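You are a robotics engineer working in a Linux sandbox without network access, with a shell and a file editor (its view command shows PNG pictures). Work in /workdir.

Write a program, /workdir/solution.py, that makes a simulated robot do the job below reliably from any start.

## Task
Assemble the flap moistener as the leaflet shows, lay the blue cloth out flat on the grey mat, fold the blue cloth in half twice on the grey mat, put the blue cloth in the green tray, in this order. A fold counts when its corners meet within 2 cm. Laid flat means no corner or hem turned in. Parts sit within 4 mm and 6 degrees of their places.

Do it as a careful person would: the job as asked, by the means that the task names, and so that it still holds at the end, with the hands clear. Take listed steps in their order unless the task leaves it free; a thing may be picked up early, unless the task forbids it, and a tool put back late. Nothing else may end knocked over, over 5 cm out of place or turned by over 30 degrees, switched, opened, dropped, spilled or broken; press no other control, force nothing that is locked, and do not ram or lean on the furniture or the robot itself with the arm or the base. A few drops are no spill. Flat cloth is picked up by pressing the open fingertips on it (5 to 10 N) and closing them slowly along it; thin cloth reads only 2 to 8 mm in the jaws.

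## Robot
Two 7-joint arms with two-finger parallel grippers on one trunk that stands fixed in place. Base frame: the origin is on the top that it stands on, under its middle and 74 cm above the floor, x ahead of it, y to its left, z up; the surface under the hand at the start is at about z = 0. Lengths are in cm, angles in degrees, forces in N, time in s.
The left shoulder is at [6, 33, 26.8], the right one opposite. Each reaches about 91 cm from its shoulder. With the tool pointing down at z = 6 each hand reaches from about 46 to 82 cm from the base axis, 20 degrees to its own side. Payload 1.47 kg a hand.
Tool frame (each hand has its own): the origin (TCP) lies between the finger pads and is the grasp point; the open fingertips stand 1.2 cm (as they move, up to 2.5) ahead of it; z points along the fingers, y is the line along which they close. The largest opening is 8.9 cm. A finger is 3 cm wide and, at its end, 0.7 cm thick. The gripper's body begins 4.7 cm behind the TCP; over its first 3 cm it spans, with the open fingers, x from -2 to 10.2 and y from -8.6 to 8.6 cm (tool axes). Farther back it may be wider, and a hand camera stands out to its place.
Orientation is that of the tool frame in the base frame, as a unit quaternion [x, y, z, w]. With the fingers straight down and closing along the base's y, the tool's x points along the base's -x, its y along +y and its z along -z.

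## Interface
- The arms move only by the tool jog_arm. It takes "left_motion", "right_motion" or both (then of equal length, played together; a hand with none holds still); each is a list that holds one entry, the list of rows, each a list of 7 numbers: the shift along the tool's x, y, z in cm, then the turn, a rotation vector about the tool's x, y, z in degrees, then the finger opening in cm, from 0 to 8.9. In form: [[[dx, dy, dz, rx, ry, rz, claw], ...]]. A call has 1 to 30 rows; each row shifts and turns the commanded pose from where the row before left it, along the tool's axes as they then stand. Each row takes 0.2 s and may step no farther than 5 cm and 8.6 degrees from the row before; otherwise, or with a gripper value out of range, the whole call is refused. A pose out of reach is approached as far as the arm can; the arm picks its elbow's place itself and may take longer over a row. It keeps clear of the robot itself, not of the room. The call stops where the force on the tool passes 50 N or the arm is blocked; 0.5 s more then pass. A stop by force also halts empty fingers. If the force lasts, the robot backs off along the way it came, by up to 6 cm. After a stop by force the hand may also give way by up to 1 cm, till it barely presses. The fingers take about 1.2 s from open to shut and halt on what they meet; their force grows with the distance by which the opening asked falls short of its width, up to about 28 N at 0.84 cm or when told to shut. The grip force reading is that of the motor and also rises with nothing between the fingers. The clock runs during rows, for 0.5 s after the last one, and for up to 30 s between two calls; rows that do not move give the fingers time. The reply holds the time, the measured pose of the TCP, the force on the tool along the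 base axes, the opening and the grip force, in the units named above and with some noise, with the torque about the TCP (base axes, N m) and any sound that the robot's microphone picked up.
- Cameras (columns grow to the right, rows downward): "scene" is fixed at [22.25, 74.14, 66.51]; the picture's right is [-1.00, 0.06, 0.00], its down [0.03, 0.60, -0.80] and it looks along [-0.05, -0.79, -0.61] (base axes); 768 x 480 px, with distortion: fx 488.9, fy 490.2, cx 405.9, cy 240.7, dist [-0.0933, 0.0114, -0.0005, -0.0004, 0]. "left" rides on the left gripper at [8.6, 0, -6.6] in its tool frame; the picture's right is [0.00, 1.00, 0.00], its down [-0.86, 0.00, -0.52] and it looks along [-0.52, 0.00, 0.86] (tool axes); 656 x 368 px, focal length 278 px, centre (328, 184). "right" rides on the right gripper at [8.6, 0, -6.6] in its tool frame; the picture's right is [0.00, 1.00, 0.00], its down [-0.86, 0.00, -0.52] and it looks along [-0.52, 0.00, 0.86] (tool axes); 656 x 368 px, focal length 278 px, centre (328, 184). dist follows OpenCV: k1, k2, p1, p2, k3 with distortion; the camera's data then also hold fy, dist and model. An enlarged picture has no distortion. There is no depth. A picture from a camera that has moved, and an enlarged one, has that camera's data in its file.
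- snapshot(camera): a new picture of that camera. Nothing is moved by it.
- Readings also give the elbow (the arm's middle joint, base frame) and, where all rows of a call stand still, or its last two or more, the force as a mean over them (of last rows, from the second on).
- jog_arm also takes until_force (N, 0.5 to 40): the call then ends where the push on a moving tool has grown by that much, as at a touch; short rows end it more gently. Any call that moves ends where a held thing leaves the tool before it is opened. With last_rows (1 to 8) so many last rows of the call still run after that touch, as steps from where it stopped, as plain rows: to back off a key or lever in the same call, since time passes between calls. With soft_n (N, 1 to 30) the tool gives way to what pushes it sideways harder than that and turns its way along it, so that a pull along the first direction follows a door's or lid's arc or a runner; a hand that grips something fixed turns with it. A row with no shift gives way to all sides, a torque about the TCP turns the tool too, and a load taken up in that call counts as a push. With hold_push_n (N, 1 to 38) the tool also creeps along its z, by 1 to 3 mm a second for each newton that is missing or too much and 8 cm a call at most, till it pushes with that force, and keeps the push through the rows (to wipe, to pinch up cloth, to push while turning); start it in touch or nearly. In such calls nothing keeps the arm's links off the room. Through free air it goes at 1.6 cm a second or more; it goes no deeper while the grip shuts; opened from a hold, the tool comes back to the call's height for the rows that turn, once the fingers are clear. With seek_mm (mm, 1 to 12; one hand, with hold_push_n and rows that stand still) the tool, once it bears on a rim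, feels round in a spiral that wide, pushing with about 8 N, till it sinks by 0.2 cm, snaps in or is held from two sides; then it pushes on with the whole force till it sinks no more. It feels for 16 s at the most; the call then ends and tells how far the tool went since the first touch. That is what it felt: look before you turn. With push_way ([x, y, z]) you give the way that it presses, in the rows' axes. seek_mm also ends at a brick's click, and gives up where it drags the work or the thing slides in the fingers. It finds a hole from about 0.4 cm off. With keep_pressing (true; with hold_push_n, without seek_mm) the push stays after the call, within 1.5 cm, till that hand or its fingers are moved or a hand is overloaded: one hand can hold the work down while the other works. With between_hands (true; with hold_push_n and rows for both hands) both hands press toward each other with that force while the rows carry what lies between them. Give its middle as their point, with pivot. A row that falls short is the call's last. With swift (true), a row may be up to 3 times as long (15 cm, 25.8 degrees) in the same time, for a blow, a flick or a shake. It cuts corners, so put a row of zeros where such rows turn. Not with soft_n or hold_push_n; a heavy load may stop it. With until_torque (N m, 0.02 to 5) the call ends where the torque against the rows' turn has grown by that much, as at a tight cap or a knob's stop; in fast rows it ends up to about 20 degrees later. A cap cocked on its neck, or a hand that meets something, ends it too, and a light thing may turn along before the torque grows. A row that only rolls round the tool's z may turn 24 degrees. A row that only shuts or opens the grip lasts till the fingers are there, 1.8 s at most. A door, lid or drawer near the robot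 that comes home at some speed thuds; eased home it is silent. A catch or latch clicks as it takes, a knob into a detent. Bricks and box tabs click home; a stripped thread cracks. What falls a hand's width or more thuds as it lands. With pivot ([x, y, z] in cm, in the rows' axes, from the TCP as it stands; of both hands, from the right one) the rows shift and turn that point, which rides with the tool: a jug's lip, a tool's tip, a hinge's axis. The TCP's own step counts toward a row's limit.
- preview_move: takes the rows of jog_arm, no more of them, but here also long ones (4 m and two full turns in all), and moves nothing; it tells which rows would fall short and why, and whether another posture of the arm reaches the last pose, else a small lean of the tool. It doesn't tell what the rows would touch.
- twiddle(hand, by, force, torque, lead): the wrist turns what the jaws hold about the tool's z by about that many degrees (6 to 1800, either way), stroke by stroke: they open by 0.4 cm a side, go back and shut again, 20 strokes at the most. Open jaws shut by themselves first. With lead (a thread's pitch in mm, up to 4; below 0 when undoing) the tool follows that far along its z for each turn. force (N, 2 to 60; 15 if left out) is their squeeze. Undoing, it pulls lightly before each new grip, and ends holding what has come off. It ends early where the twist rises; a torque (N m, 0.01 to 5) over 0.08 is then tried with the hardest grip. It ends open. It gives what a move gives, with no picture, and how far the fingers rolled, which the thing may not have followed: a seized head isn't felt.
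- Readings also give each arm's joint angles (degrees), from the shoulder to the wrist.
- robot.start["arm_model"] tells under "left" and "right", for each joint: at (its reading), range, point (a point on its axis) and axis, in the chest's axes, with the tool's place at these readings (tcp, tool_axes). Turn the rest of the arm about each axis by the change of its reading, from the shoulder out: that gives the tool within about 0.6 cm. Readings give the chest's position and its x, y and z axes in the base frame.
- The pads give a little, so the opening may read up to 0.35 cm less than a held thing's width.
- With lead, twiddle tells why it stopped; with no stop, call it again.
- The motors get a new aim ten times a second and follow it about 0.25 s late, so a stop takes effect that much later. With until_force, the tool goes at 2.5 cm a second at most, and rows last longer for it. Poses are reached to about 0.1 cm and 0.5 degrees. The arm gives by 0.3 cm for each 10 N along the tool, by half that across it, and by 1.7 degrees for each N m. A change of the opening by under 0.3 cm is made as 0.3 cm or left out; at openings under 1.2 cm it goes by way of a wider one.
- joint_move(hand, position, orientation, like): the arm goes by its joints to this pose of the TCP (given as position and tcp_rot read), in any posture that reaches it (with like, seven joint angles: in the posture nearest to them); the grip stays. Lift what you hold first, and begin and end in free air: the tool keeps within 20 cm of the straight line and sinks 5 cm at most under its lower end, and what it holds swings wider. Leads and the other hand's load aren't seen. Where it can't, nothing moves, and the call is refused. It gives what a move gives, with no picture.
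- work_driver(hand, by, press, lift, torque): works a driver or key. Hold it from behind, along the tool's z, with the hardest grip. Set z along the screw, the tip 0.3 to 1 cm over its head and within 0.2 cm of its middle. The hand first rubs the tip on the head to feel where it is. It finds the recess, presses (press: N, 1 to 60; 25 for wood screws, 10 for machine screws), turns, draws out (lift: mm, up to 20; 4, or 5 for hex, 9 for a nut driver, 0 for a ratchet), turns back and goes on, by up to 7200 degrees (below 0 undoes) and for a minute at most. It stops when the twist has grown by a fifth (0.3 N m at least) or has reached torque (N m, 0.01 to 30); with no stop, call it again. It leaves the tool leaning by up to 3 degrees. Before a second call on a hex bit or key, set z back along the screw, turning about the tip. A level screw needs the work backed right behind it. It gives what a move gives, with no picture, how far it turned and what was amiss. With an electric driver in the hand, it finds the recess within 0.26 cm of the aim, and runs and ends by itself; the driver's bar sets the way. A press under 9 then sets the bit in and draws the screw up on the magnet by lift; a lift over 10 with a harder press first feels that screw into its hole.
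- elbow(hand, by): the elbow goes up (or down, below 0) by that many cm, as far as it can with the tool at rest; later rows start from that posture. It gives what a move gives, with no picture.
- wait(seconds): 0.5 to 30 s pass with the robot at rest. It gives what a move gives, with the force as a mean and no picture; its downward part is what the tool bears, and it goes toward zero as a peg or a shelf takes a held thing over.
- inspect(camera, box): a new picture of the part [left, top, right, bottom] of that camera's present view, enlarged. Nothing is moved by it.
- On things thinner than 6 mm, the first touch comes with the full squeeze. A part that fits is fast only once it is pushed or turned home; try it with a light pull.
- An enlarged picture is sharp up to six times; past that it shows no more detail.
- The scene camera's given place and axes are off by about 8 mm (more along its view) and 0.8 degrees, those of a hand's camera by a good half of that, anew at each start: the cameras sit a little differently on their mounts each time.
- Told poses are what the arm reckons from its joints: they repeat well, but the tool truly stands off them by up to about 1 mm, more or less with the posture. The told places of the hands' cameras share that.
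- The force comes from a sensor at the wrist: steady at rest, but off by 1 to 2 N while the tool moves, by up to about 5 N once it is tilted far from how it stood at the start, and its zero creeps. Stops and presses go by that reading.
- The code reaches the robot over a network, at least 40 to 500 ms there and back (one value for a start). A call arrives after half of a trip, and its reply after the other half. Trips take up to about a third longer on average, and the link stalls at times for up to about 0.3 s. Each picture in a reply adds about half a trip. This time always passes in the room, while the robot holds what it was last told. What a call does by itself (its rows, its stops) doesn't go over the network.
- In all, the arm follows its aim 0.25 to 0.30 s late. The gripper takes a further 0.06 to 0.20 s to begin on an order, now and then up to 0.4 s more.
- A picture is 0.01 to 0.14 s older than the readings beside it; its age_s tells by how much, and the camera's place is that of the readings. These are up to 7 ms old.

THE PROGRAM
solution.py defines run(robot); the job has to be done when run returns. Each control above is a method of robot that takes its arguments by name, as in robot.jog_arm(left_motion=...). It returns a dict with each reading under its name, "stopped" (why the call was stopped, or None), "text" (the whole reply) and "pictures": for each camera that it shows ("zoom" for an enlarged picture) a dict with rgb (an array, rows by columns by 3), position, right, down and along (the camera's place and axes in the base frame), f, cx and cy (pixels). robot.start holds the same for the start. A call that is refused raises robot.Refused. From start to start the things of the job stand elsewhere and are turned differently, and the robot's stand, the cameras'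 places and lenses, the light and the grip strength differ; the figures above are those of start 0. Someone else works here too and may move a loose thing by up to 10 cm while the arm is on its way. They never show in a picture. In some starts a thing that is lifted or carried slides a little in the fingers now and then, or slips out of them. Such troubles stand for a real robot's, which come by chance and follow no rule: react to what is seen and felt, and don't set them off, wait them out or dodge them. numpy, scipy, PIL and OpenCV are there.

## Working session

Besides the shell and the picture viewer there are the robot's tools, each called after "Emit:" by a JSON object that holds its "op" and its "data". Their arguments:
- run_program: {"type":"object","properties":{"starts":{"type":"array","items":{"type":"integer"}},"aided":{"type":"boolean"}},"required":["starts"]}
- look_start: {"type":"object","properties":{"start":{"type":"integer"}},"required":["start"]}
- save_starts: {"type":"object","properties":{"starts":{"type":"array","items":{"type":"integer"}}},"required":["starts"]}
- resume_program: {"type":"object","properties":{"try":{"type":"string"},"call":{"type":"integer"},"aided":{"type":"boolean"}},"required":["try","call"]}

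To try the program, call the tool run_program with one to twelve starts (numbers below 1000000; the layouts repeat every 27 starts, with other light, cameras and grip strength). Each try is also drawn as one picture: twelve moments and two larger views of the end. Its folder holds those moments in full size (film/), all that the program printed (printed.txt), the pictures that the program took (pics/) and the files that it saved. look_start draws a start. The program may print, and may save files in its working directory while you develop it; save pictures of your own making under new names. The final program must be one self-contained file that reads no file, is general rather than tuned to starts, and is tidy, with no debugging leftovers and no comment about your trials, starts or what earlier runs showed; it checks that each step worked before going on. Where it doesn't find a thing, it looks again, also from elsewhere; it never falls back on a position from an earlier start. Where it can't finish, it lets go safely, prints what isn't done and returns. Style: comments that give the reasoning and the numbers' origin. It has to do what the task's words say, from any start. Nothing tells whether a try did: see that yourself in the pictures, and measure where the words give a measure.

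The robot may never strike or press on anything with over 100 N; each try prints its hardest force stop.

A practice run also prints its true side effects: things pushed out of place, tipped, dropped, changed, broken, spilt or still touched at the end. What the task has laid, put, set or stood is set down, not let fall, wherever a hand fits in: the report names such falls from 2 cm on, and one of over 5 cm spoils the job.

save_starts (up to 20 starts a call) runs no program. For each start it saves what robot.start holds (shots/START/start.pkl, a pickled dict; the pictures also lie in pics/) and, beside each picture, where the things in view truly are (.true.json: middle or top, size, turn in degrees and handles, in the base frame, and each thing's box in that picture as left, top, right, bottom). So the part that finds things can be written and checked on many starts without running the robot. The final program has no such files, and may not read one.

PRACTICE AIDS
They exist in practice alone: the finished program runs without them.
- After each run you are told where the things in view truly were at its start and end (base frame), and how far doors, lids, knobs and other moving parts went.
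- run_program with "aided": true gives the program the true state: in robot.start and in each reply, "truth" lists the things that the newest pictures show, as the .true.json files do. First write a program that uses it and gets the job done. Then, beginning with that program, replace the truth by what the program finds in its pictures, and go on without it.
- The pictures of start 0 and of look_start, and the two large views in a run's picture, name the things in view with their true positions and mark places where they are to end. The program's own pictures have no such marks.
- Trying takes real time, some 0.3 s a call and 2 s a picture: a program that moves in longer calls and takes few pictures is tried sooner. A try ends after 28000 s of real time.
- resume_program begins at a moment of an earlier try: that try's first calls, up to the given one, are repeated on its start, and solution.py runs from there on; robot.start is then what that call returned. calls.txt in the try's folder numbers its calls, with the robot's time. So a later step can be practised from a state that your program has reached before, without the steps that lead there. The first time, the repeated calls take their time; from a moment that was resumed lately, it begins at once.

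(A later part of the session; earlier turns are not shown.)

```bash
cd /workdir; sed -n 300,600p src/j_cloth.py
```

```text
    """Lays the cloth out.

    Hung from one point, its lowest point is a corner. Trailed so over the mat, it shows two
    opposite corners; drawn taut by those, it lies down as a triangle whose short sides are hems;
    drawn taut by a hem, it lies down flat.
    """

    def __init__(self, rig, mat, centre):
        super().__init__(rig, mat, centre)
        self.home = mat[:2]                    # the cloth is spread near here
        self.head = None                       # where it was let go, if it was last trailed
        self.widest, self.stuck, self.trails = 0.0, 0, 0

    def ease(self, xy):
        """0 where a hand can come straight down; below that, by how many cm it is hemmed in."""
        point = at(xy, 1)[None]
        return min(0, dist(xy, (0, 0)) - 17, *(dist(xy, arm.base) - 22 for arm in self.arms),
                   *(thing.distance(point)[0] - 7 for thing in self.rig.obstacles.values()))

    def on_mat(self, along, across):
        """The point this far from the mat's middle along it, and across it toward the wall."""
        back = self.rig.obstacles["wall"].normal
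        return self.mat[:2] + along * left_of(back) + across * back

    def room_for(self, quad):
        """How far a cloth that covered this rectangle would be from everything else."""
        cover = cover_of(quad, 11)
        return self.rig.free(np.c_[cover, np.full(len(cover), 0.5)])

    def beds(self, drape):
        """Places to lay the square or the triangle, best first: (cost, middle, travel heading).

        The hands' next work will be at its corners, so those have to be easy to get at.
        """
        beds = []
        for u, v, toward in itertools.product(range(-18, 19, 3), range(-9, 28, 3),
                                              range(0, 360, 90 if drape is SQUARE else 45)):
            middle, toward = self.on_mat(u, v), self.mat[2] + toward
            room = self.room_for(rectangle_at(middle, way(toward), drape.depth, drape.width))
            if room > 0:
                corners = rectangle_at(middle, way(toward), drape.depth - 4, drape.width - 4)
                if drape is TRIANGLE:
                    corners[[0, 3]] = corners[[0, 3]].mean(axis=0)
                beds.append((dist(middle, self.home) / 20 + max(3 - room, 0) / 2
                             - sum(map(self.ease, corners)) / 3, middle, toward))
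        return sorted(beds, key=lambda bed: bed[0])[:80]

    def abreast(self, middle, across, span, z, cameras, twist=0.0):
        """A station of both hands; `across` is the heading from the right one to the left one.

        With a twist of 45 the jaws close along the diagonals of a cloth that lies to the left
        of that heading.
        """
        return {arm: Spot(middle + sign * way(across) * span / 2, z, across + camera + sign * twist)
                for arm, sign, camera in zip(self.arms, (1, -1), cameras)}

    def laying(self, drape, bed, across, cameras, run_up, span):
        """Stations from hanging to lying. The way follows the curve in which the cloth trails
        over the mat, so that it is drawn a little all the while and its corners straighten.
        They touch down at a shallow angle: a steep one turns them under."""
        hang, toward = drape.hang, way(bed[2])
        end = bed[1] + toward * (drape.depth / 2 - drape.held_in)
        twist = drape.twist * np.sign(way(across + 90) @ -toward)
        return [self.abreast(end - toward * back, across, span - 0.4 * share, z, cameras, twist * share)
                for back, z, share in (
                    (hang + run_up, hang + 4, 0), (hang + run_up - 1, hang + 0.5, 0),
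                    (hang - 3, hang - 4, 0), (0.45 * hang, 0.55 * hang, 0.2), (3, 4.5, 0.8),
                    (0, drape.low, 1))]

    def lifting(self, holds, hanging, cameras):
        """Stations from holds {arm: (point, side)} to the station where the cloth hangs."""
        (left, _), (right, _) = (holds[arm] for arm in self.arms)
        high = [hanging[arm].tip for arm in self.arms]
        across, middle = heading(left - right), (left + right)[:2] / 2
        swing, goal = wrap(heading(high[0] - high[1]) - across), (high[0] + high[1])[:2] / 2
        span = min(dist(left, right) - 1.0, dist(*high))
        first = self.abreast(middle, across, span, max(left[2], 12), cameras)
        return [{arm: Spot(spot.tip, spot.tip[2], spot.side + wrap(holds[arm][1] - spot.side) / 2)
                 for arm, spot in first.items()},
                self.abreast((middle + goal) / 2, across + swing / 2, span, max(left[2], 26), cameras),
                self.abreast(goal, across + swing, span, high[0][2], cameras)]

    def best_bed(self, drape, beds, holds, span, inside=0, before=(), floor=-9.0):
        """(score, poses, how to lay) for hands that hold the cloth at these places.

        `inside` is above 0 if the cloth had better lie to the left of the way from the right hand
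        to the left one, and its size is what the other side costs.
        """
        best, plan = (floor, None, None), self.planner.plan
        start = heading(holds[self.arms[0]][0] - holds[self.arms[1]][0])
        choices = [[c for c in (0, 180) if abs(wrap(holds[arm][1] - start - c)) < 100]
                   for arm in self.arms]
        options = []
        for bed, sense, run_up in itertools.product(beds, (90, -90), (8, 4)):
            swing = abs(wrap(bed[2] + sense - start))
            cost = bed[0] + swing / 300 + (8 - run_up) / 10 + abs(inside) * (inside * sense < 0)
            if swing < 125:
                options.append((cost, bed, bed[2] + sense, run_up))
        for cost, bed, across, run_up in sorted(options, key=lambda option: option[0]):
            for cameras in itertools.product(*choices):
                if 2.0 - cost < best[0] + 0.2:
                    return best
                lay = self.laying(drape, bed, across, cameras, run_up, span)
                below = np.linspace(*(at(spot.tip, 3) for spot in lay[0].values()), 9)
                if self.rig.free(below) < 1.5 or plan(lay[::-1], best[0] + cost + 0.1)[1] is None:
                    continue
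                score, poses = plan([*before, *self.lifting(holds, lay[0], cameras), *lay],
                                    best[0] + cost + 0.1)
                if poses is not None and self.planner.passable(poses):
                    best = (score - cost, poses, (drape, bed, across, cameras, run_up))
        return best

    def best_lift(self, drape, beds, options, span, floor):
        """(score, poses, grips, how to lay) for the best of these (inside, left grip, right grip)."""
        best = (floor, None, None, None)
        for inside, *both in options:
            grips = dict(zip(self.arms, both))
            for sides in itertools.product(*(grip.sides for grip in both)):
                down = [dict(zip(self.arms, spots)) for spots in zip(*map(Grip.spots, both, sides))]
                if self.planner.plan(down, max(best[0], -1.0))[1] is not None:
                    holds = {arm: (at(grips[arm].hold(), 0), side) for arm, side in zip(self.arms, sides)}
                    score, poses, how = self.best_bed(drape, beds, holds, span, inside, down, best[0])
                    if poses is not None:
                        best = (score, poses, grips, how)
        return best

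    def stretch(self, across):
        """Draw the hands apart until the cloth is taut; returns the span that it then has."""
        left, right = self.arms
        slack = (right.force - left.force)[:2] @ way(across) / 2
        for _ in range(4):
            count = int((39 - dist(left.tips(), right.tips())) / 0.8)
            self.rig.jog({arm: [(arm.aim_p + at(way(across), 0) * sign * 0.4 * (k + 1), arm.aim_r, 0)
                                for k in range(max(count, 1))]
                          for arm, sign in ((left, 1), (right, -1))}, until_force=2.5)
            pull = (right.force - left.force)[:2] @ way(across) / 2 - slack
            if min(left.opening, right.opening) < HOLDING:
                break
            if pull > 0.6:
                # The cloth gives by about 0.8 cm for each newton.
                return dist(left.tips(), right.tips()) - 0.8 * min(pull, 2.0) + 0.2
        raise Trouble("the cloth does not come taut")

    def spread(self, outline, first, last, drape, turn_over=False):
        """Take two corners, draw them taut and lay the cloth from them; False if the hands cannot."""
        keep, ends = -3.0 if turn_over else 0.5 * (drape is SQUARE), (Grip.on(first), Grip.on(last))
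        _, poses, grips, how = self.best_lift(
            drape, self.beds(drape), [(keep, *ends[::-1]), (-keep, *ends)], drape.width - 4.2, -9.0)
        if poses is None:
            return False
        self.pinch(grips, poses, outline)
        self.lead(poses[2:5], 4.0)
        span = self.stretch(how[2])
        poses = self.planner.plan(self.laying(*how, span), -3.0)[1]
        # The span tells whether the two corners are neighbours or opposite ones.
        held = SQUARE if span < CLOTH_SIDE else TRIANGLE
        if poses is None or held is not drape or not self.planner.passable(poses):
            holds = {arm: (arm.tips(), side_of(arm.r)) for arm in self.arms}
            _, poses, how = self.best_bed(held, self.beds(held), holds, span)
            if poses is None:
                raise Trouble("the hands have no room to lay the cloth")
        self.lay(poses, how[1])
        return True

    def lay(self, poses, bed):
        self.lead(poses, 2.0)
        self.centre = bed[1]
        self.release(self.arms, poses[-3])

    def trailing(self, arm, tip, side, before=()):
        """(score, poses) for lifting the cloth from there and trailing it, 40 cm long, on the top.

        It is to lie crosswise before the robot, with one end handy for each arm.
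        """
        lines, best = [], (-9.0, None)
        for u, v, slant, sense in itertools.product((-8, -4, 0, 4, 8), range(-12, 25, 6),
                                                    (-40, -20, 0, 20, 40), (90, -90)):
            middle, onward = self.on_mat(u, v), way(sense + slant)
            start, end = middle - onward * 21, middle + onward * 19
            if self.rig.free(np.linspace(at(start, 1), at(end, 1), 9)) > 6:
                lines.append((abs(v) / 25 + abs(u) / 50 + abs(slant) / 80 + dist(tip[:2], start) / 100
                              - (self.ease(start + 3 * onward) + self.ease(end)) / 3, start, onward))
        for cost, start, onward in sorted(lines, key=lambda line: line[0])[:60]:
            for swing in (0, 60, -60):
                if 2.0 - cost - abs(swing) / 200 < best[0] + 0.2:
                    continue
                spots = [*before, Spot(tip, max(tip[2], 14), side),
                         Spot((tip[:2] + start) / 2, max(tip[2], 30), side + swing / 2),
                         *(Spot(start + onward * s, z, side + swing)
                           for s, z in ((0, 39), (14, 28), (28, 14), (38, 4), (40, 1)))]
                score, poses = self.planner.plan([{arm: spot} for spot in spots], best[0] + cost)
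                if poses is not None and self.planner.passable(poses):
                    best = max(best, (score - cost - abs(swing) / 200, poses), key=lambda b: b[0])
        return best

    def lay_trail(self, arm, poses):
        self.lead(poses, 3.5)
        self.head = arm.tips()[:2]
        self.centre = (self.head + poses[-5][arm][0][:2]) / 2
        self.release([arm], poses[-3])

    def trail(self, outline, skip, loose):
        """Take the likeliest of the cloth's own corners, but for the first few, and trail it."""
        def promise(corner):
            if self.head is not None:
                return dist(corner.xy, self.head)
            return (min(*corner.legs, 7) / 7 - corner.oddness()
                    + dist(corner.xy, outline.centre) / 8 + corner.xy @ loose)

        corners = sorted(outline.corners, key=promise, reverse=True)
        for corner in corners[skip:] + corners[:skip]:
            grip = Grip.on(corner)
            _, poses, arm = max(((*self.trailing(arm, at(grip.xy, 0), side, grip.spots(side)), arm)
                                 for arm in self.arms for side in grip.sides
                                 if self.planner.plan([{arm: s} for s in grip.spots(side)])[1]),
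                                key=lambda option: option[0], default=(0, None, None))
            if poses is not None:
                self.pinch({arm: grip}, poses, outline)
                return self.lay_trail(arm, poses[2:])
        raise Trouble("no hand can take the cloth where it lies")

    def put_down(self):
        """After trouble: let go of the cloth, first trailing it on the top if it hangs."""
        self.planner.refresh()
        busy = [arm for arm in self.arms if arm.busy]
        high = [arm for arm in busy if arm.opening > HOLDING and arm.claw == 0 and arm.tips()[2] > 6]
        if len(busy) > len(high[:1]):
            self.release([arm for arm in busy if arm not in high[:1]])
        for arm in high[:1]:
            with contextlib.suppress(Trouble):
                poses = self.trailing(arm, arm.tips(), side_of(arm.r))[1]
                if poses is not None:
                    self.planner.clear_for(arm, poses)
                    self.lay_trail(arm, poses)
            if arm.busy:
                with contextlib.suppress(Trouble):
                    self.rig.move(arm, at(arm.aim_p, 4), step=2, until_force=5)
                self.release([arm])
        self.rig.regroup()

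    def overhang(self, points):
        """How far these points stand out over the mat's edges."""
        local = (np.asarray(points) - self.mat[:2]) @ turn(UP, self.mat[2])[:2, :2]
        return float((np.abs(local) - np.divide(MAT_SIZE, 2)).max())

    def smooth(self, outline, least):
        """Work at the corners of which more than `least` is missing; False if nothing was done.

        Where the hands cannot get at one, the cloth is slid to a place where they can.
        """
        flawed = [corner for corner in outline.quad() if -outline.depth(corner) > least]
        missed = [corner for corner in flawed if not self.cure(outline, corner)]
        if not flawed or len(missed) < len(flawed):
            return bool(flawed)
        shifts = [bed[1] - outline.centre for bed in self.beds(SQUARE) if dist(bed[1], outline.centre) > 4]
        if shifts:
            self.slide(outline, outline.centre + min(shifts, key=lambda shift: np.hypot(*shift) / 8 - sum(
                self.ease(corner + shift) for corner in missed)), 0)
        return bool(shifts)

    def open_out(self, outline, loose):
        """One step toward lying flat: spread the cloth by two corners, or else trail it by one.

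        If it is known to be folded, `loose` points to where its own corners lie.
        """
        share, ends = outline.area / CLOTH_SIDE ** 2, outline.ends()
        length, self.stuck = dist(ends[0].xy, ends[1].xy), self.stuck + 1
        if share > min(self.widest + 0.05, 0.8):
            self.widest, self.stuck = share, 0
        if self.head is not None and length > 31:
            pairs = [(*ends, TRIANGLE)]
        elif share > 0.9:
            # A tip that no stroke brings out is tucked under. Held, and with the cloth turned
            # over, it comes to lie on top.
            hems = sorted(outline.hems()[:4], key=lambda hem: -max(hem[1].cut, hem[2].cut))
            pairs = [(a, b, SQUARE) for _, a, b in hems]
        elif self.head is None and share > 0.33 and self.stuck < 3:
            pairs = [(a, b, SQUARE) for doubt, a, b in outline.hems()[:4]
                     if doubt < 1 + share and (a.xy + b.xy - 2 * outline.centre) @ loose >= 0]
        else:
            pairs = []
        if any(self.spread(outline, *pair, share > 0.9) for pair in pairs):
            self.head, self.trails = None, 0
        else:
            # A folded cloth can be trailed to and fro by its creases for ever: break that round.
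            self.widest, self.stuck, self.trails = 0.0, 0, self.trails + 1
            self.trail(outline, int(self.trails % 3 == 0 and length < 31), loose)
```

```bash
cd /workdir; cat src/k_fold.py src/m_run.py
```

```text
# ---------------------------------------------------------------------------------------------
# Folding the cloth
# ---------------------------------------------------------------------------------------------

# The more layers a pinch is to take, the more cloth it needs to get the undermost off the mat.
PAIR_PINCH = (5.8, 3.9, 0.19)    # two corners that lie on each other
CREASE_PINCH = (4.2, 2.8, 0.3)   # along a crease
CARRY_PINCH = (3.8, 2.8, 0.16)   # across two creases, one within the other
FOUR_LAYERS = (0.265, 0.85)      # what the jaws read on those; on the outer one alone, 0.2 to 0.24
AMPLE = 1.3                      # a plan with this score needs no bettering


def size_after(ways):
    """The cloth's extent after these folds: along the first one's direction, and across it."""
    return CLOTH_SIDE / np.array([1 + (len(ways) > 0), 1 + (len(ways) > 1)])


def turned(vectors, angle):
    return [way(heading(vector) + angle) for vector in vectors]


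class Folder(Spreader):
    """Folds the flat cloth twice and puts it in the tray.

    For the first fold both hands lift it by its middle line and lay it down again, so that
    the halves hang level by themselves. For the second they take one end over to the other.
    `ways` are the directions of the folds made so far; the four corners end in the direction of
    their sum.
    """

    # A held corner's way over to the opposite one, as shares of the length, of the height that a
    # taut cloth would allow and of the tilt. Staying under that height spares the lower half.
    ARC = ((0.11, 0.4, 0), (0.22, 0.68, 0.15), (0.48, 0.92, 0.4), (0.72, 0.75, 0.7),
           (0.92, 0.3, 0.95), (1, 0, 1))
    # Tilted outward by 35 degrees at the end, the jaws lay the pinched tip down pointing the
    # right way. Where there is no room for that, they tilt less or askew: (cost, outward, aside).
    TILTS = sorted(((35 - tilt) / 35 + abs(aside) / 80, tilt, aside)
                   for tilt in (35, 23, 12, 0) for aside in (0, 14, -14, 28, -28))

    def __init__(self, rig, mat, centre):
        super().__init__(rig, mat, centre)
        self.half_beds = []
        self.begin([])

    def begin(self, ways):
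        """Note that the cloth has these folds now, and that nothing has been done to it since."""
        self.ways, self.strokes, self.slides, self.cut = ways, 0, 0, 0.0
        self.was_on_mat = self.carried = False

    # ---- plans ----

    def plan_halving(self, quad, floor):
        """(score, poses, grips, how to lay) for lifting the flat cloth by a middle line.

        If it lies a little askew, the lines that halve the angles of its diagonals serve best.
        """
        middle, options = quad.mean(axis=0), []
        for k in range(4):
            along = unit(unit(quad[k] - middle) + unit(quad[k - 1] - middle))
            hems = [((a + b) / 2 - middle) @ along for a, b in (quad[[k, k - 1]], quad[[k - 2, k - 3]])]
            options.append((0, Ridge(middle + along * (hems[0] - 2), left_of(along)),
                            Ridge(middle + along * (hems[1] + 2), left_of(along))))
        span = min(dist(left.xy, right.xy) for _, left, right in options)
        return self.best_lift(HALF, self.half_beds, options, round(span, 1), floor)

    def grip_at(self, quad, index, out, crease):
        """The grip on a corner of the halved cloth, which is to be folded toward `out`.

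        What has been pinched stays a little curled, so it is laid a little beyond its place.
        """
        corner, middle = quad[index], quad.mean(axis=0)
        edges = [unit(quad[k % 4] - corner) for k in (index + 1, index - 1)]
        if (corner - middle) @ crease < 0:
            return Grip(corner, unit(sum(edges)), PAIR_PINCH, beyond=0.4)
        # At the crease the jaws close along it. The hands are 11 cm apart: this one leans away.
        along, across = sorted(edges, key=lambda edge: -abs(edge @ out))
        return Grip(corner + across * 1.8, along, CREASE_PINCH, crease * 18, beyond=0.1)

    def arc(self, grip, goal, side, tilt):
        """The spots of a hand that lays one corner on another, lets go and backs off."""
        out, low = -goal.inward, 2.0
        end = goal.xy + out * grip.beyond
        lean = grip.lean + tilt @ np.array([out, left_of(out)])
        swing, radius = wrap(heading(out) - heading(grip.inward)), dist(grip.xy, end) / 2
        spots = [Spot(grip.xy + (end - grip.xy) * share, low + height * (radius - low),
                      side + swing * share, 0, grip.lean + (lean - grip.lean) * part, share == 1)
                 for share, height, part in self.ARC]
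        back = from_rotvec(at(left_of(lean), 0)) @ UP * 3
        return [*grip.spots(side), *spots, Spot(end, low - 0.4, side + swing, 1.5, lean, True),
                Spot(end + back[:2], low + back[2], side + swing, 1.5, lean, True),
                Spot(end + back[:2], 9, side + swing, 1.5, lean / 2)]

    def arcs(self, arm, grip, goal, floor):
        """(cost, spots) of the best few arcs on which this hand could take that corner over."""
        found = []
        for side in grip.sides:
            if self.planner.plan([{arm: grip.spots(side)[1]}], floor)[1]:
                arcs = ((cost, self.arc(grip, goal, side, tilt)) for cost, *tilt in self.TILTS)
                found += itertools.islice((
                    (cost, spots) for cost, spots in arcs
                    if self.planner.plan([{arm: spot} for spot in spots[7:10]], floor + cost)[1]), 5)
        return found

    def plan_fold(self, quad, crease, floor):
        """(score, poses, grips, direction) of the best second fold."""
        best = (floor, None, None, None)
        for out in [out for out in normals_of(quad) if abs(out @ crease) < 0.5]:
            order, grips = np.argsort(quad @ out), [self.grip_at(quad, k, out, crease) for k in range(4)]
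            goals = {held: next(k for k in order[2:] if (k - held) % 2) for held in order[:2]}
            folded = np.array([(corner + quad[goals.get(k, k)]) / 2 for k, corner in enumerate(quad)])
            astray = 6 * self.off_mat(folded)
            for held in (order[:2], order[1::-1]) if best[0] + astray < AMPLE else ():
                choices = []
                for arm, k in zip(self.arms, held):
                    choices.append(self.arcs(arm, grips[k], grips[goals[k]], best[0] + astray)
                                   if all(choices) else [])
                for (a, left), (b, right) in sorted(itertools.product(*choices),
                                                    key=lambda pair: pair[0][0] + pair[1][0]):
                    cost = astray + max(a, b) + min(a, b) / 2
                    spots = [dict(zip(self.arms, both)) for both in zip(left, right)]
                    if self.planner.plan(spots[7:8], best[0] + cost + 0.05)[1] is None:
                        continue
                    score, poses = self.planner.plan(spots, best[0] + cost + 0.05)
                    if poses is not None and self.planner.passable(poses):
                        best = (score - cost, poses, dict(zip(self.arms, (grips[k] for k in held))), out)
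        return best

    def plan_carry(self, quad, ways, floor):
        """(score, poses, grips, direction) for one hand to take the cloth to the tray.

        Held by the middle of the second crease, all four layers hang alike and cannot shift. They
        are drawn in over the tray's rim, so that the corners trail and do not stub on its floor.
        """
        best, tray = (floor, None, None, None), self.rig.obstacles["tray"]
        crease = quad[np.argsort(quad @ ways[1])[:2]].mean(axis=0)
        grip = Grip(crease - 0.3 * ways[0], ways[1], CARRY_PINCH)
        hang, ahead = CLOTH_SIDE / 2 - grip.depth, CLOTH_SIDE / 4 - grip.depth
        rim = ahead + tray.half[0]
        for arm, side in itertools.product(self.arms, grip.sides):
            lifting = [*grip.spots(side), Spot(grip.xy + grip.inward, 5, side),
                       Spot(grip.xy + grip.inward * hang * 0.6, hang + 4, side)]
            most, lift = self.planner.plan([{arm: spot} for spot in lifting], best[0] + 0.05)
            for onward in map(way, heading(tray.axes[:, 0]) + np.arange(0, 360, 90)) if lift else ():
                end = tray.centre[:2] + onward * ahead
                swing = wrap(heading(onward) - heading(-grip.inward))
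                laying = [Spot(end - onward * back, z, side + swing) for back, z in (
                    (rim + 5, hang + 7), (rim + 4, hang + 1), (rim - 2, hang - 1), (hang - 2.4, 7),
                    (5.3, 4.5), (2.3, 3.5), (0, 1.0))]
                edge = np.array([at(end - onward * (rim + 4) + left_of(onward) * s, 2) for s in (-7, 0, 7)])
                score, lay = self.planner.plan([{arm: spot} for spot in laying], best[0] + 0.05)
                score = min(score, most) - abs(swing) / 400 + min(self.rig.free(edge) - 1, 0) / 2
                if lay is not None and score > best[0]:
                    best = (score, lift + lay, {arm: grip}, onward)
        return best

    def plan_next(self, quad, ways, floor):
        if len(ways) == 2:
            return self.plan_carry(quad, ways, floor)
        return self.plan_fold(quad, -ways[0], floor) if ways else self.plan_halving(quad, floor)

    def off_mat(self, quad):
        """The share of a rectangle that does not lie on the mat."""
        local = (cover_of(quad, 24) - self.mat[:2]) @ turn(UP, self.mat[2])[:2, :2]
        return float(np.mean((np.abs(local) > np.divide(MAT_SIZE, 2)).any(axis=1)))

    def places(self, ways, now):
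        """(cost, corners, ways) of the places on and round the mat that have room for the cloth.

        The flat cloth cannot be turned by much, so it has to keep in line with the mat.
        """
        options = []
        for u, v, angle in itertools.product(range(-20, 21, 2), range(-12, 21, 2),
                                             range(0, 360, 45) if ways else (-15, 0, 15)):
            middle, toward = self.on_mat(u, v), self.mat[2] + angle
            place = rectangle_at(middle, way(toward), *size_after(ways))
            swing, room = wrap(toward - heading(ways[0])) if ways else 0, self.room_for(place)
            if room > -0.3:
                options.append((3 * self.off_mat(place) + dist(middle, now) / 100 + max(1.5 - room, 0) / 3
                                + (abs(swing) / 300 if ways else abs(angle) / 50),
                                place, turned(ways, swing)))
        return sorted(options, key=lambda option: option[0])

    def site(self, ways, now, floor=-6.0):
        """(corners, ways) at the place that best suits the next step; None if none beats `floor`.

        Where the robot stands close to the mat, the part that is to be lifted may have to
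        overhang it.
        """
        best = (floor, None)
        for cost, place, new_ways in self.places(ways, now):
            least = max(best[0] + cost + 0.15, -2.5)
            if least > AMPLE or cost > 2.2:
                break
            score, poses = self.plan_next(place, new_ways, least)[:2]
            if poses is not None:
                best = (score - cost, (place, new_ways))
        return best[1]

    def lay_out_plans(self):
        """Choose where the halved cloth is to be laid, and from that where the flat one is."""
        site = self.site([way(0)], self.mat[:2])
        goal, ways = (site[0].mean(axis=0), site[1]) if site else (self.mat[:2], [way(self.mat[2])])
        self.half_beds = sorted((
            (4 * self.off_mat(place) + 0.3 * (self.overhang(place) > -1) + dist(place.mean(axis=0), goal) / 40
             + abs(wrap(heading(new[0]) - heading(ways[0]), 180)) / 300, place.mean(axis=0), heading(-new[0]))
            for _, place, new in self.places(ways, goal)), key=lambda bed: bed[0])[:150]
        site = self.site([], self.mat[:2])
        self.home = site[0].mean(axis=0) if site else self.mat[:2]

    # ---- moves ----

    def halve(self, outline, poses, grips, how):
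        """Both hands lift the flat cloth by its middle line and lay it down with that ahead."""
        self.pinch(grips, poses, outline)
        self.begin([])
        self.lead(poses[2:4], 2.0)
        self.lay(poses[4:], how[1])
        self.begin([-way(how[1][2])])

    def mirrored(self, poses, grips, out):
        """The stations over the arc, shifted so that what was pinched off its planned place
        lands mirrored in the fold."""
        misses = {arm: arm.tips()[:2] - grip.xy for arm, grip in grips.items()}
        return [{arm: (p + at(misses[arm] - 2 * share * (misses[arm] @ out) * out, 0), r, claw)
                 for arm, (p, r, claw) in pose.items()}
                for pose, share in zip(poses[2:], [share for share, _, _ in self.ARC] + [1] * 3)]

    def left_behind(self, arm, grip):
        """Whether a layer still lies where this hand has just lifted a corner from."""
        view = self.masked(self.rig.look(arm))
        pixels = view.project(np.array([at(grip.xy - grip.inward * s, 0.15) for s in (1, 1.5, 2)]))
        return np.sum((view.sample(navy(view), pixels[None])[0] > CLOTH_BLUE) & view.shows(pixels)) > 1

    def take_up(self, outline, poses, grips, stations, missed):
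        """Pinch the cloth and lift it to the first of the stations(), which are returned.

        As long as the deepest grip has missed() a layer, that is set down and pinched anew.
        """
        self.pinch(grips, poses, outline)
        arm = max(grips, key=lambda arm: grips[arm].depth)
        for wider in (0.5, 1.0, None):
            lying, onward = {arm: (arm.aim_p + 0.5 * UP, arm.aim_r, 0) for arm in grips}, stations()
            self.lead(onward[:1], 2.0)
            if not missed(arm, grips[arm]):
                return onward
            self.lead([lying], 2.0)
            if wider:
                self.gather(arm, grips[arm], poses[1][arm], [wider])
        raise Trouble("the lower layers do not come up")

    def fold(self, outline, poses, grips, out):
        """Both hands take one end of the halved cloth and lay it on the other."""
        rig, quad = self.rig, outline.quad()
        arc = self.take_up(outline, poses, grips, lambda: self.mirrored(poses, grips, out),
                           self.left_behind)
        self.begin([*self.ways, out])
        self.centre = quad.mean(axis=0) + out * np.ptp(quad @ out) / 4
        self.lead(arc[1:-3], 2.0)
        # The jaws open only a little, and slowly, so that they do not flick the corners.
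        rig.jog({arm: rig.line((arm.aim_p, arm.aim_r, 0), pose, count=4) + [pose] * 2
                 for arm, pose in arc[-3].items()})
        for arm in self.arms:
            arm.busy = False
        rig.move_both(arc[-2:-1], 1.0)
        rig.move_both(arc[-1:])

    def carry(self, outline, poses, grips, onward):
        """One hand takes the folded cloth and draws it down into the tray."""
        arm, ways = next(iter(grips)), self.ways
        self.take_up(outline, poses[:4], grips, lambda: poses[2:],
                     lambda *_: not FOUR_LAYERS[0] < arm.opening < FOUR_LAYERS[1])
        self.begin([])
        self.lead(poses[3:4], 2.0)
        hanging = np.array([(x, 0, z, 2.0) for x in (-6, 0, 6) for z in (6, 13)])
        self.rig.travel(arm, *poses[4][arm], load=[hanging])
        self.centre = self.rig.obstacles["tray"].centre[:2]
        self.lead(poses[5:], 1.5)
        self.release([arm])
        self.begin(turned(ways, heading(onward) - heading(-ways[1])))
        self.was_on_mat = self.carried = True

    def bring(self, outline, place, ways):
        """Slide the cloth to this place; the first time, to the nearest one wholly on the mat."""
        if not self.was_on_mat:
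            place, ways = next((option[1:] for option in self.places(ways, place.mean(axis=0))
                                if self.overhang(option[1]) < -0.7), (place, ways))
        swing = (wrap(heading(ways[0]) - heading(self.ways[0])) if ways else
                 wrap(heading(normals_of(place)[0]) - heading(normals_of(outline.quad())[0]), 90))
        self.slides += 1
        self.slide(outline, place.mean(axis=0), swing)
        self.ways = ways

    # ---- checks ----

    def misfit(self, outline):
        """By how much the outline's worst side differs from that of the cloth as it should lie."""
        quad = outline.quad()
        first = self.ways[0] if self.ways else normals_of(quad)[0]
        edges = np.roll(quad, -1, axis=0) - quad
        wanted = [size_after(self.ways)[int(abs(unit(edge) @ first) < 0.7)] for edge in edges]
        return float(np.abs(sides_of(quad) - wanted).max())

    def neaten(self, outline):
        """Smooth the corners that may be curled; False once there is no more to be done."""
        if not self.ways:
            # A flat corner shows up to 0.6 short, and one with an old crease in it a little more.
            # The strokes go on while they help.
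            cut, before = -min(map(outline.depth, outline.quad())), self.cut
            helps = self.strokes < 2 or (self.strokes < 5 and (cut < before - 0.25 or cut < 1.45))
            self.cut, worked = cut, helps and self.smooth(outline, min(0.8 + 0.15 * self.strokes, 1.2))
        else:
            # What the pinches do to the uppermost layer does not show in the outline: the fold
            # leaves its corner curled, and the carrying draws it back by up to 2 cm.
            corner = max(outline.quad(), key=lambda corner: corner @ sum(self.ways))
            inward = unit(outline.centre - corner)
            worked = len(self.ways) == 2 and not self.strokes and (
                self.draw(corner, inward) if self.carried else self.stroke(corner, inward, 7.5))
        self.strokes += worked
        return worked

    def step(self):
        """Look at the cloth and do the one thing that it needs next; True once it is in the tray."""
        folds = len(self.ways)
        outline = self.look((34, 29.9, 22)[folds], (0.2, 0.4, 0.7)[folds] + 0.4 * self.carried)
        quad, share = outline.quad(), outline.area / size_after(self.ways).prod()
        self.ways = [max(normals_of(quad), key=lambda normal: normal @ old) for old in self.ways]
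        misfit, cut = self.misfit(outline), -min(map(outline.depth, quad))
        if share > 0.88 and misfit < 1.8 and self.neaten(outline):
            return False
        if share < 0.93 or misfit > 1.55 + 0.25 * self.carried or cut > (1.2, 2.5, 2.5)[folds]:
            loose = sum(self.ways, np.zeros(2))
            self.begin([])
            self.open_out(outline, loose)
            return False
        if folds == 2:
            tray = find_tray(self.rig, [])
            self.planner.refresh()
            if self.carried and tray.inside(quad).min() > 1.0:
                return True
            if self.carried and tray.inside(quad).min() > -2.0 and self.slides < 2:
                self.slides += 1
                self.slide(outline, tray.centre[:2], 0)
                return False
        self.was_on_mat |= self.overhang(quad) < (0.3 if self.slides < 2 else 1.5)
        score, *plan = self.plan_next(quad, self.ways, -2.5)
        # A slide has to be worth its while, and more so each time.
        enough = score - 3 * self.off_mat(quad) + 0.4 * (1 + self.slides) ** 2
        better = None if self.carried else self.site(
            self.ways, outline.centre, enough if self.was_on_mat and plan[0] else -6.0)
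        if better is not None:
            self.bring(outline, *better)
        elif plan[0] is None:
            raise Trouble("the hands have no room for the cloth's next step")
        else:
            (self.halve, self.fold, self.carry)[folds](outline, *plan)
        return False

    def put_away(self):
        self.planner.refresh()
        self.lay_out_plans()
        for _ in range(80):
            try:
                if self.step():
                    return
            except Trouble as trouble:
                print(f"cloth: {trouble}; looking again")
                self.put_down()
        raise Trouble("the cloth is not folded in the tray")


# ---------------------------------------------------------------------------------------------
# The job
# ---------------------------------------------------------------------------------------------

def find_heap(rig, mat, views):
    """The box round the crumpled cloth, as the survey shows it or else as closer views do."""
    for bearing in range(0, 360, 90):
        heap = patch(views, navy, 0.9, 3.3, 70)
        if heap is not None:
            return heap
        views = views + [rig.look_down(Box(mat[:2] + 15 * way(bearing), 0, 20, 20, 0).corners()[::2], 50)]
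    raise Trouble("the cloth is not to be seen")


def hands_clear(rig):
    """Set down whatever is still held, and lift both hands well off the things."""
    for arm in rig.arms.values():
        if arm.busy:
            with contextlib.suppress(Trouble):
                rig.move(arm, at(arm.aim_p, min(arm.aim_p[2], 3)), step=0.5, until_force=4)
            rig.jog({arm: [(arm.aim_p, arm.aim_r, min(arm.opening + 2, FULL_OPEN))]})
        arm.busy = False
        rig.withdraw(arm, 15.0)


def run(robot):
    rig = Rig(robot)
    undone = ["assemble the flap moistener", "lay the cloth flat, fold it and put it in the tray"]
    try:
        mat, views = survey(rig)
        find_tray(rig, views)
        assembly = Assembly(rig, mat, views)
        rig.obstacles["cloth"] = find_heap(rig, mat, views)
        assembly.build()
        undone.pop(0)
        Folder(rig, mat, rig.obstacles.pop("cloth").centre).put_away()
        undone.pop(0)
    except (Trouble, robot.Refused) as trouble:
        print(f"Giving up: {trouble}.")
    hands_clear(rig)
    print("Not done: " + "; ".join(undone) + "." if undone else "Done.")
```

```bash
cd /workdir/dev; python3 q2.py 096 | cut -c1-200; cat exp36.py | head -70
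```

```text
12 499 fold   ( 1.0 -0.5 z0.1) (-1.0  0.5 z0.2) ( 1.3 -1.2 z0.7) ( 2.1  0.7 z0.3) xy 3.0 mis 1.9 [ 6.   7.8] 
12 710 fold   (-0.0 -0.2 z0.2) ( 0.0  0.2 z0.2) ( 0.2  0.7 z0.1) (-2.0  0.1 z1.6) xy 2.3 mis 0.3 [ 7.4  5.9] 
12 719 stroke (-0.0 -0.2 z0.1) ( 0.0  0.2 z0.2) ( 0.3  1.0 z0.1) (-0.9  1.2 z1.2) xy 1.6 mis 0.4  
13 267 fold   ( 0.0 -0.2 z0.1) (-0.0  0.2 z0.5) (-0.7  0.8 z2.0) (-2.1 -0.3 z1.0) xy 2.2 mis 2.8 [ 5.5  5.3] 
13 443 fold   (-0.1 -0.2 z0.1) ( 0.1  0.2 z0.2) ( 0.3 -0.2 z1.0) (-2.3 -0.4 z1.2) xy 2.6 mis 0.3 [ 7.1  6.1] 
13 452 stroke (-0.1 -0.2 z0.1) ( 0.1  0.2 z0.2) ( 0.3 -0.2 z0.8) (-0.6 -0.1 z1.0) xy 0.9 mis 0.3  
13 467 carry  (-0.4  0.6 z0.5) ( 0.4 -0.5 z0.5) (-2.4 -0.1 z2.8) ( 1.8 -1.6 z2.2) xy 4.5 mis 1.1  
13 476 slide  (-0.2  0.6 z0.5) ( 0.2 -0.6 z0.5) (-1.8 -1.6 z3.1) ( 1.5 -3.8 z1.0) xy 4.8 mis 1.4  
13 483 draw   (-0.6  0.2 z0.5) ( 0.6 -0.2 z0.7) (-1.8 -1.2 z1.9) ( 1.5 -3.6 z0.7) xy 4.5 mis 1.7  
13 492 slide  (-0.6  0.2 z0.5) ( 0.6 -0.2 z0.8) (-1.6 -1.9 z1.9) ( 1.6 -4.6 z0.7) xy 5.4 mis 1.5  
13 505 PRINT  (-0.6  0.2 z0.5) ( 0.6 -0.2 z0.8) (-1.5 -1.8 z1.9) ( 1.6 -4.6 z0.7) xy 5.3 mis 1.7  
13 671 fold   (-0.0 -0.2 z0.4) ( 0.0  0.2 z0.7) ( 0.4 -1.3 z1.6) (-0.4 -0.8 z1.8) xy 1.6 mis 1.5 [ 6.   5.9] 
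13 680 stroke (-0.0 -0.2 z0.2) ( 0.0  0.2 z0.5) ( 1.1 -0.6 z1.0) ( 0.1 -0.5 z1.4) xy 1.4 mis 1.3  
13 701 carry  (-0.1 -0.8 z0.5) ( 0.1  0.8 z0.9) (-2.2  0.2 z1.8) (-0.0 -1.0 z2.0) xy 2.5 mis 1.3  
13 708 draw   (-0.3 -0.8 z0.5) ( 0.3  0.8 z0.6) (-1.6  1.3 z1.5) ( 1.2 -0.1 z1.4) xy 3.0 mis 1.8  
18 558 fold   ( 0.0 -0.1 z0.1) (-0.0  0.1 z0.4) (-0.7  2.5 z0.4) (-1.1  1.0 z1.7) xy 2.8 mis 3.3 [ 8.4  6.4] 
 2 353 fold   ( 0.1 -0.3 z0.1) (-0.1  0.3 z1.2) (-1.8 -2.0 z2.7) (-2.7 -2.1 z2.8) xy 3.5 mis 1.6 [ 6.   5.3] 
 2 363 stroke ( 0.0 -0.4 z0.1) (-0.0  0.4 z0.1) ( 0.1  1.3 z0.6) (-1.5  0.1 z3.0) xy 2.0 mis 2.2  
 2 672 fold   (-0.1  0.2 z0.1) ( 0.2 -0.2 z0.1) ( 0.2  0.6 z0.8) (-1.5 -1.4 z1.4) xy 2.7 mis 0.4 [ 6.7  5.2] 
 2 681 stroke (-0.2  0.1 z0.1) ( 0.2 -0.1 z0.1) ( 0.8  1.1 z0.1) ( 0.1 -0.8 z1.3) xy 2.0 mis 1.4  
 2 696 carry  ( 0.2  0.1 z0.5) (-0.2 -0.1 z0.7) ( 1.2 -0.3 z0.6) (-4.8 -0.5 z2.2) xy 6.1 mis 2.4  
22 341 fold   ( 1.0  0.5 z0.1) (-1.0 -0.5 z0.1) (-2.0 -0.0 z1.6) (-0.5  1.3 z1.5) xy 3.0 mis 0.5 [ 5.2  7.4] 
22 360 carry  ( 0.6 -0.5 z0.5) (-0.6  0.5 z1.3) (-0.4 -2.1 z1.8) (-0.7 -0.3 z2.1) xy 2.6 mis 0.7  
22 367 draw   ( 0.6 -0.5 z0.5) (-0.6  0.5 z0.7) ( 1.3 -1.0 z1.5) ( 0.2  0.1 z1.9) xy 2.4 mis 1.2  
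22 376 slide  ( 0.6 -1.1 z0.5) (-0.6  1.1 z1.1) ( 0.6 -2.3 z1.7) (-0.2 -0.7 z2.0) xy 3.7 mis 2.1  
26 617 fold   (-0.1 -0.3 z0.6) ( 0.1  0.3 z1.1) ( 0.0 -0.9 z1.7) (-0.2 -0.6 z1.0) xy 1.2 mis 0.9 [ 5.8  5.9] 
26 624 stroke (-0.1 -0.2 z0.4) ( 0.1  0.2 z0.7) ( 0.8  0.1 z1.2) ( 0.3 -0.2 z1.1) xy 1.0 mis 0.8  
26 633 slide  (-0.1 -0.2 z0.4) ( 0.1  0.2 z0.8) ( 0.9 -0.1 z1.3) ( 0.4 -0.2 z1.1) xy 1.0 mis 0.6  
26 661 carry  (-0.1 -0.1 z1.2) ( 0.1  0.1 z1.8) ( 1.8 -3.5 z1.8) (-4.9 -3.9 z1.7) xy 6.7 mis 2.8  
 4 290 fold   (-0.0  0.3 z0.1) ( 0.1 -0.3 z0.2) (-0.4  2.0 z0.6) (-1.5  0.0 z1.6) xy 2.4 mis 1.2 [ 7.7  5.4] 
 4 297 stroke (-0.0  0.3 z0.1) ( 0.0 -0.3 z0.2) (-0.3  2.1 z0.3) (-0.5  1.2 z1.3) xy 2.5 mis 1.0  
 4 313 carry  ( 0.3 -0.2 z0.5) (-0.3  0.2 z0.6) (-0.3  1.8 z1.1) (-0.1  0.1 z2.0) xy 2.1 mis 1.6  
 4 322 draw   ( 0.2 -0.3 z0.5) (-0.2  0.3 z0.5) ( 0.4  2.3 z0.5) ( 1.2  1.0 z1.6) xy 2.6 mis 1.6  
 4 334 slide  ( 0.1  0.0 z0.5) (-0.1 -0.0 z0.7) (-0.0  0.7 z1.5) ( 0.3 -1.2 z2.0) xy 1.9 mis 0.8  
V = dict(p=CARRY_PINCH, kind='crease', off=-0.3, h0=2.0, h1=5.5, lean=0, end=1.0, ops=[])
K0 = []
def offs(job, tag):
    job.rig.robot.snapshot(camera='scene'); k = Kc(); D = np.linalg.norm(k[:, None] - k[None], axis=2); X = np.linalg.norm(k[:, None, :2] - k[None, :, :2], axis=2)
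    w = np.array(V['w']); ref = k[:, :2].mean(0)
    log('  @@', tag, 'D %.1f xy %.1f' % (D.max(), X.max()), *['(%.1f %.1f z%.1f)' % (*(w @ (c[:2] - ref)), c[2]) for c in k])
def last(tag): keep(cv2.imdecode(SPY[0].pics[-1]['pic']['png'], 1)[..., ::-1], tag)
def scene(job, tag):
    offs(job, tag); k = Kc().mean(0); v = SPY[0].pics[-1]['pic']
def side_look(job, arm, tag):
    p = job.rig.robot.snapshot(camera='scene')['pictures']['scene']; d = arm.tips() + (0, 4, 0) - p['position']
    u, v = p['cx'] + p['f'] * (d @ p['right']) / (d @ p['along']), p['cy'] + p['f'] * (d @ p['down']) / (d @ p['along'])
    job.rig.robot.inspect(camera='scene', box=[int(u - 72), int(v - 45), int(u + 72), int(v + 45)]); last(tag)
def peek(job, tag):
    o = job.look(22, 0.7 + 0.4 * job.carried); job.ways = V['w'] = [max(normals_of(o.quad()), key=lambda n: n @ old) for old in job.ways]
    last(tag); offs(job, tag); log('    misfit %.1f inside %.1f' % (job.misfit(o), job.rig.obstacles['tray'].inside(o.quad()).min())); return o
def drag(self, outline):
    quad, ways, rig = outline.quad(), self.ways, self.rig; tray = rig.obstacles['tray']; arm = rig.arms['right']
    if V['kind'] == 'crease':
        grip = Grip(quad[np.argsort(quad @ ways[1])[:2]].mean(axis=0) + V['off'] * ways[0], ways[1], V['p']); full, t0 = CLOTH_SIDE / 2, 0
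    elif V['kind'] == 'crease1':
        grip = Grip(quad[np.argsort(quad @ ways[0])[:2]].mean(axis=0) + V['off'] * ways[1], ways[0], V['p']); full, t0 = CLOTH_SIDE / 2, 0
    else:
        grip = Grip(min(quad, key=lambda c: c @ sum(ways)), unit(sum(ways)), V['p']); full, t0 = CLOTH_SIDE / 2 ** .5, 45
    onward = max(map(way, heading(tray.axes[:, 0]) + np.arange(t0, 360, 90)), key=lambda w: w @ way(-95))
    ahead = full / 2 - grip.depth; end = tray.centre[:2] + onward * ahead; rim = ahead + tray.half[0] * (1.3 if t0 else 1)
    h0, h1 = V['h0'], V['h1']; gate = end - onward * (rim + 9); go = unit(gate - grip.xy)
    best = (-9, None)
    for side in grip.sides:
        sw = lambda w: side + wrap(heading(w) - heading(-grip.inward))
        lean = lambda w: w * V['lean']
        spots = [*grip.spots(side), Spot(grip.xy, 1.5, side), Spot(grip.xy + (gate - grip.xy) * 0.3, h0, sw(go), 0, lean(go)), Spot(gate - go * 6, h0, sw(go), 0, lean(go)),
                 Spot(gate + onward * 2, h1, sw(onward), 0, lean(onward)), Spot(end - onward * (rim - 1), h1, sw(onward), 0, lean(onward)),
                 Spot(end - onward * (rim - 6), 3.5, sw(onward), 0, lean(onward)), Spot(end - onward * 3, 2.0, sw(onward), 0, lean(onward)), Spot(end, V['end'], sw(onward), 0, lean(onward))]
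        best = max(best, self.planner.plan([{arm: s} for s in spots], -3), key=lambda b: b[0])
    poses = best[1]; log('score', best[0])
    self.pinch({arm: grip}, poses, outline); offs(self, 'shut %.2f' % arm.opening)
    self.lead(poses[2:5], 2.0); V['w'] = turned(ways, heading(go) - heading(-grip.inward)); offs(self, 'gate %.2f' % arm.opening); side_look(self, arm, 'gate')
    self.lead(poses[5:7], 1.5); side_look(self, arm, 'rim'); offs(self, 'rim')
    self.lead(poses[7:], 1.5); V['w'] = turned(ways, heading(onward) - heading(-grip.inward)); offs(self, 'down')
    self.release([arm]); self.centre = tray.centre[:2]
    self.begin(V['w']); self.was_on_mat = self.carried = True
def run(robot):
    job = start_job(robot); job.planner.refresh(); log(V); job.centre = np.array(SPY[0].T['blue cloth']['centre'][:2]); job.ways = V.get('ways', [way(0), way(90)])
    o = peek(job, 'start'); job.was_on_mat = True
    drag(job, o); o = peek(job, 'tray')
```

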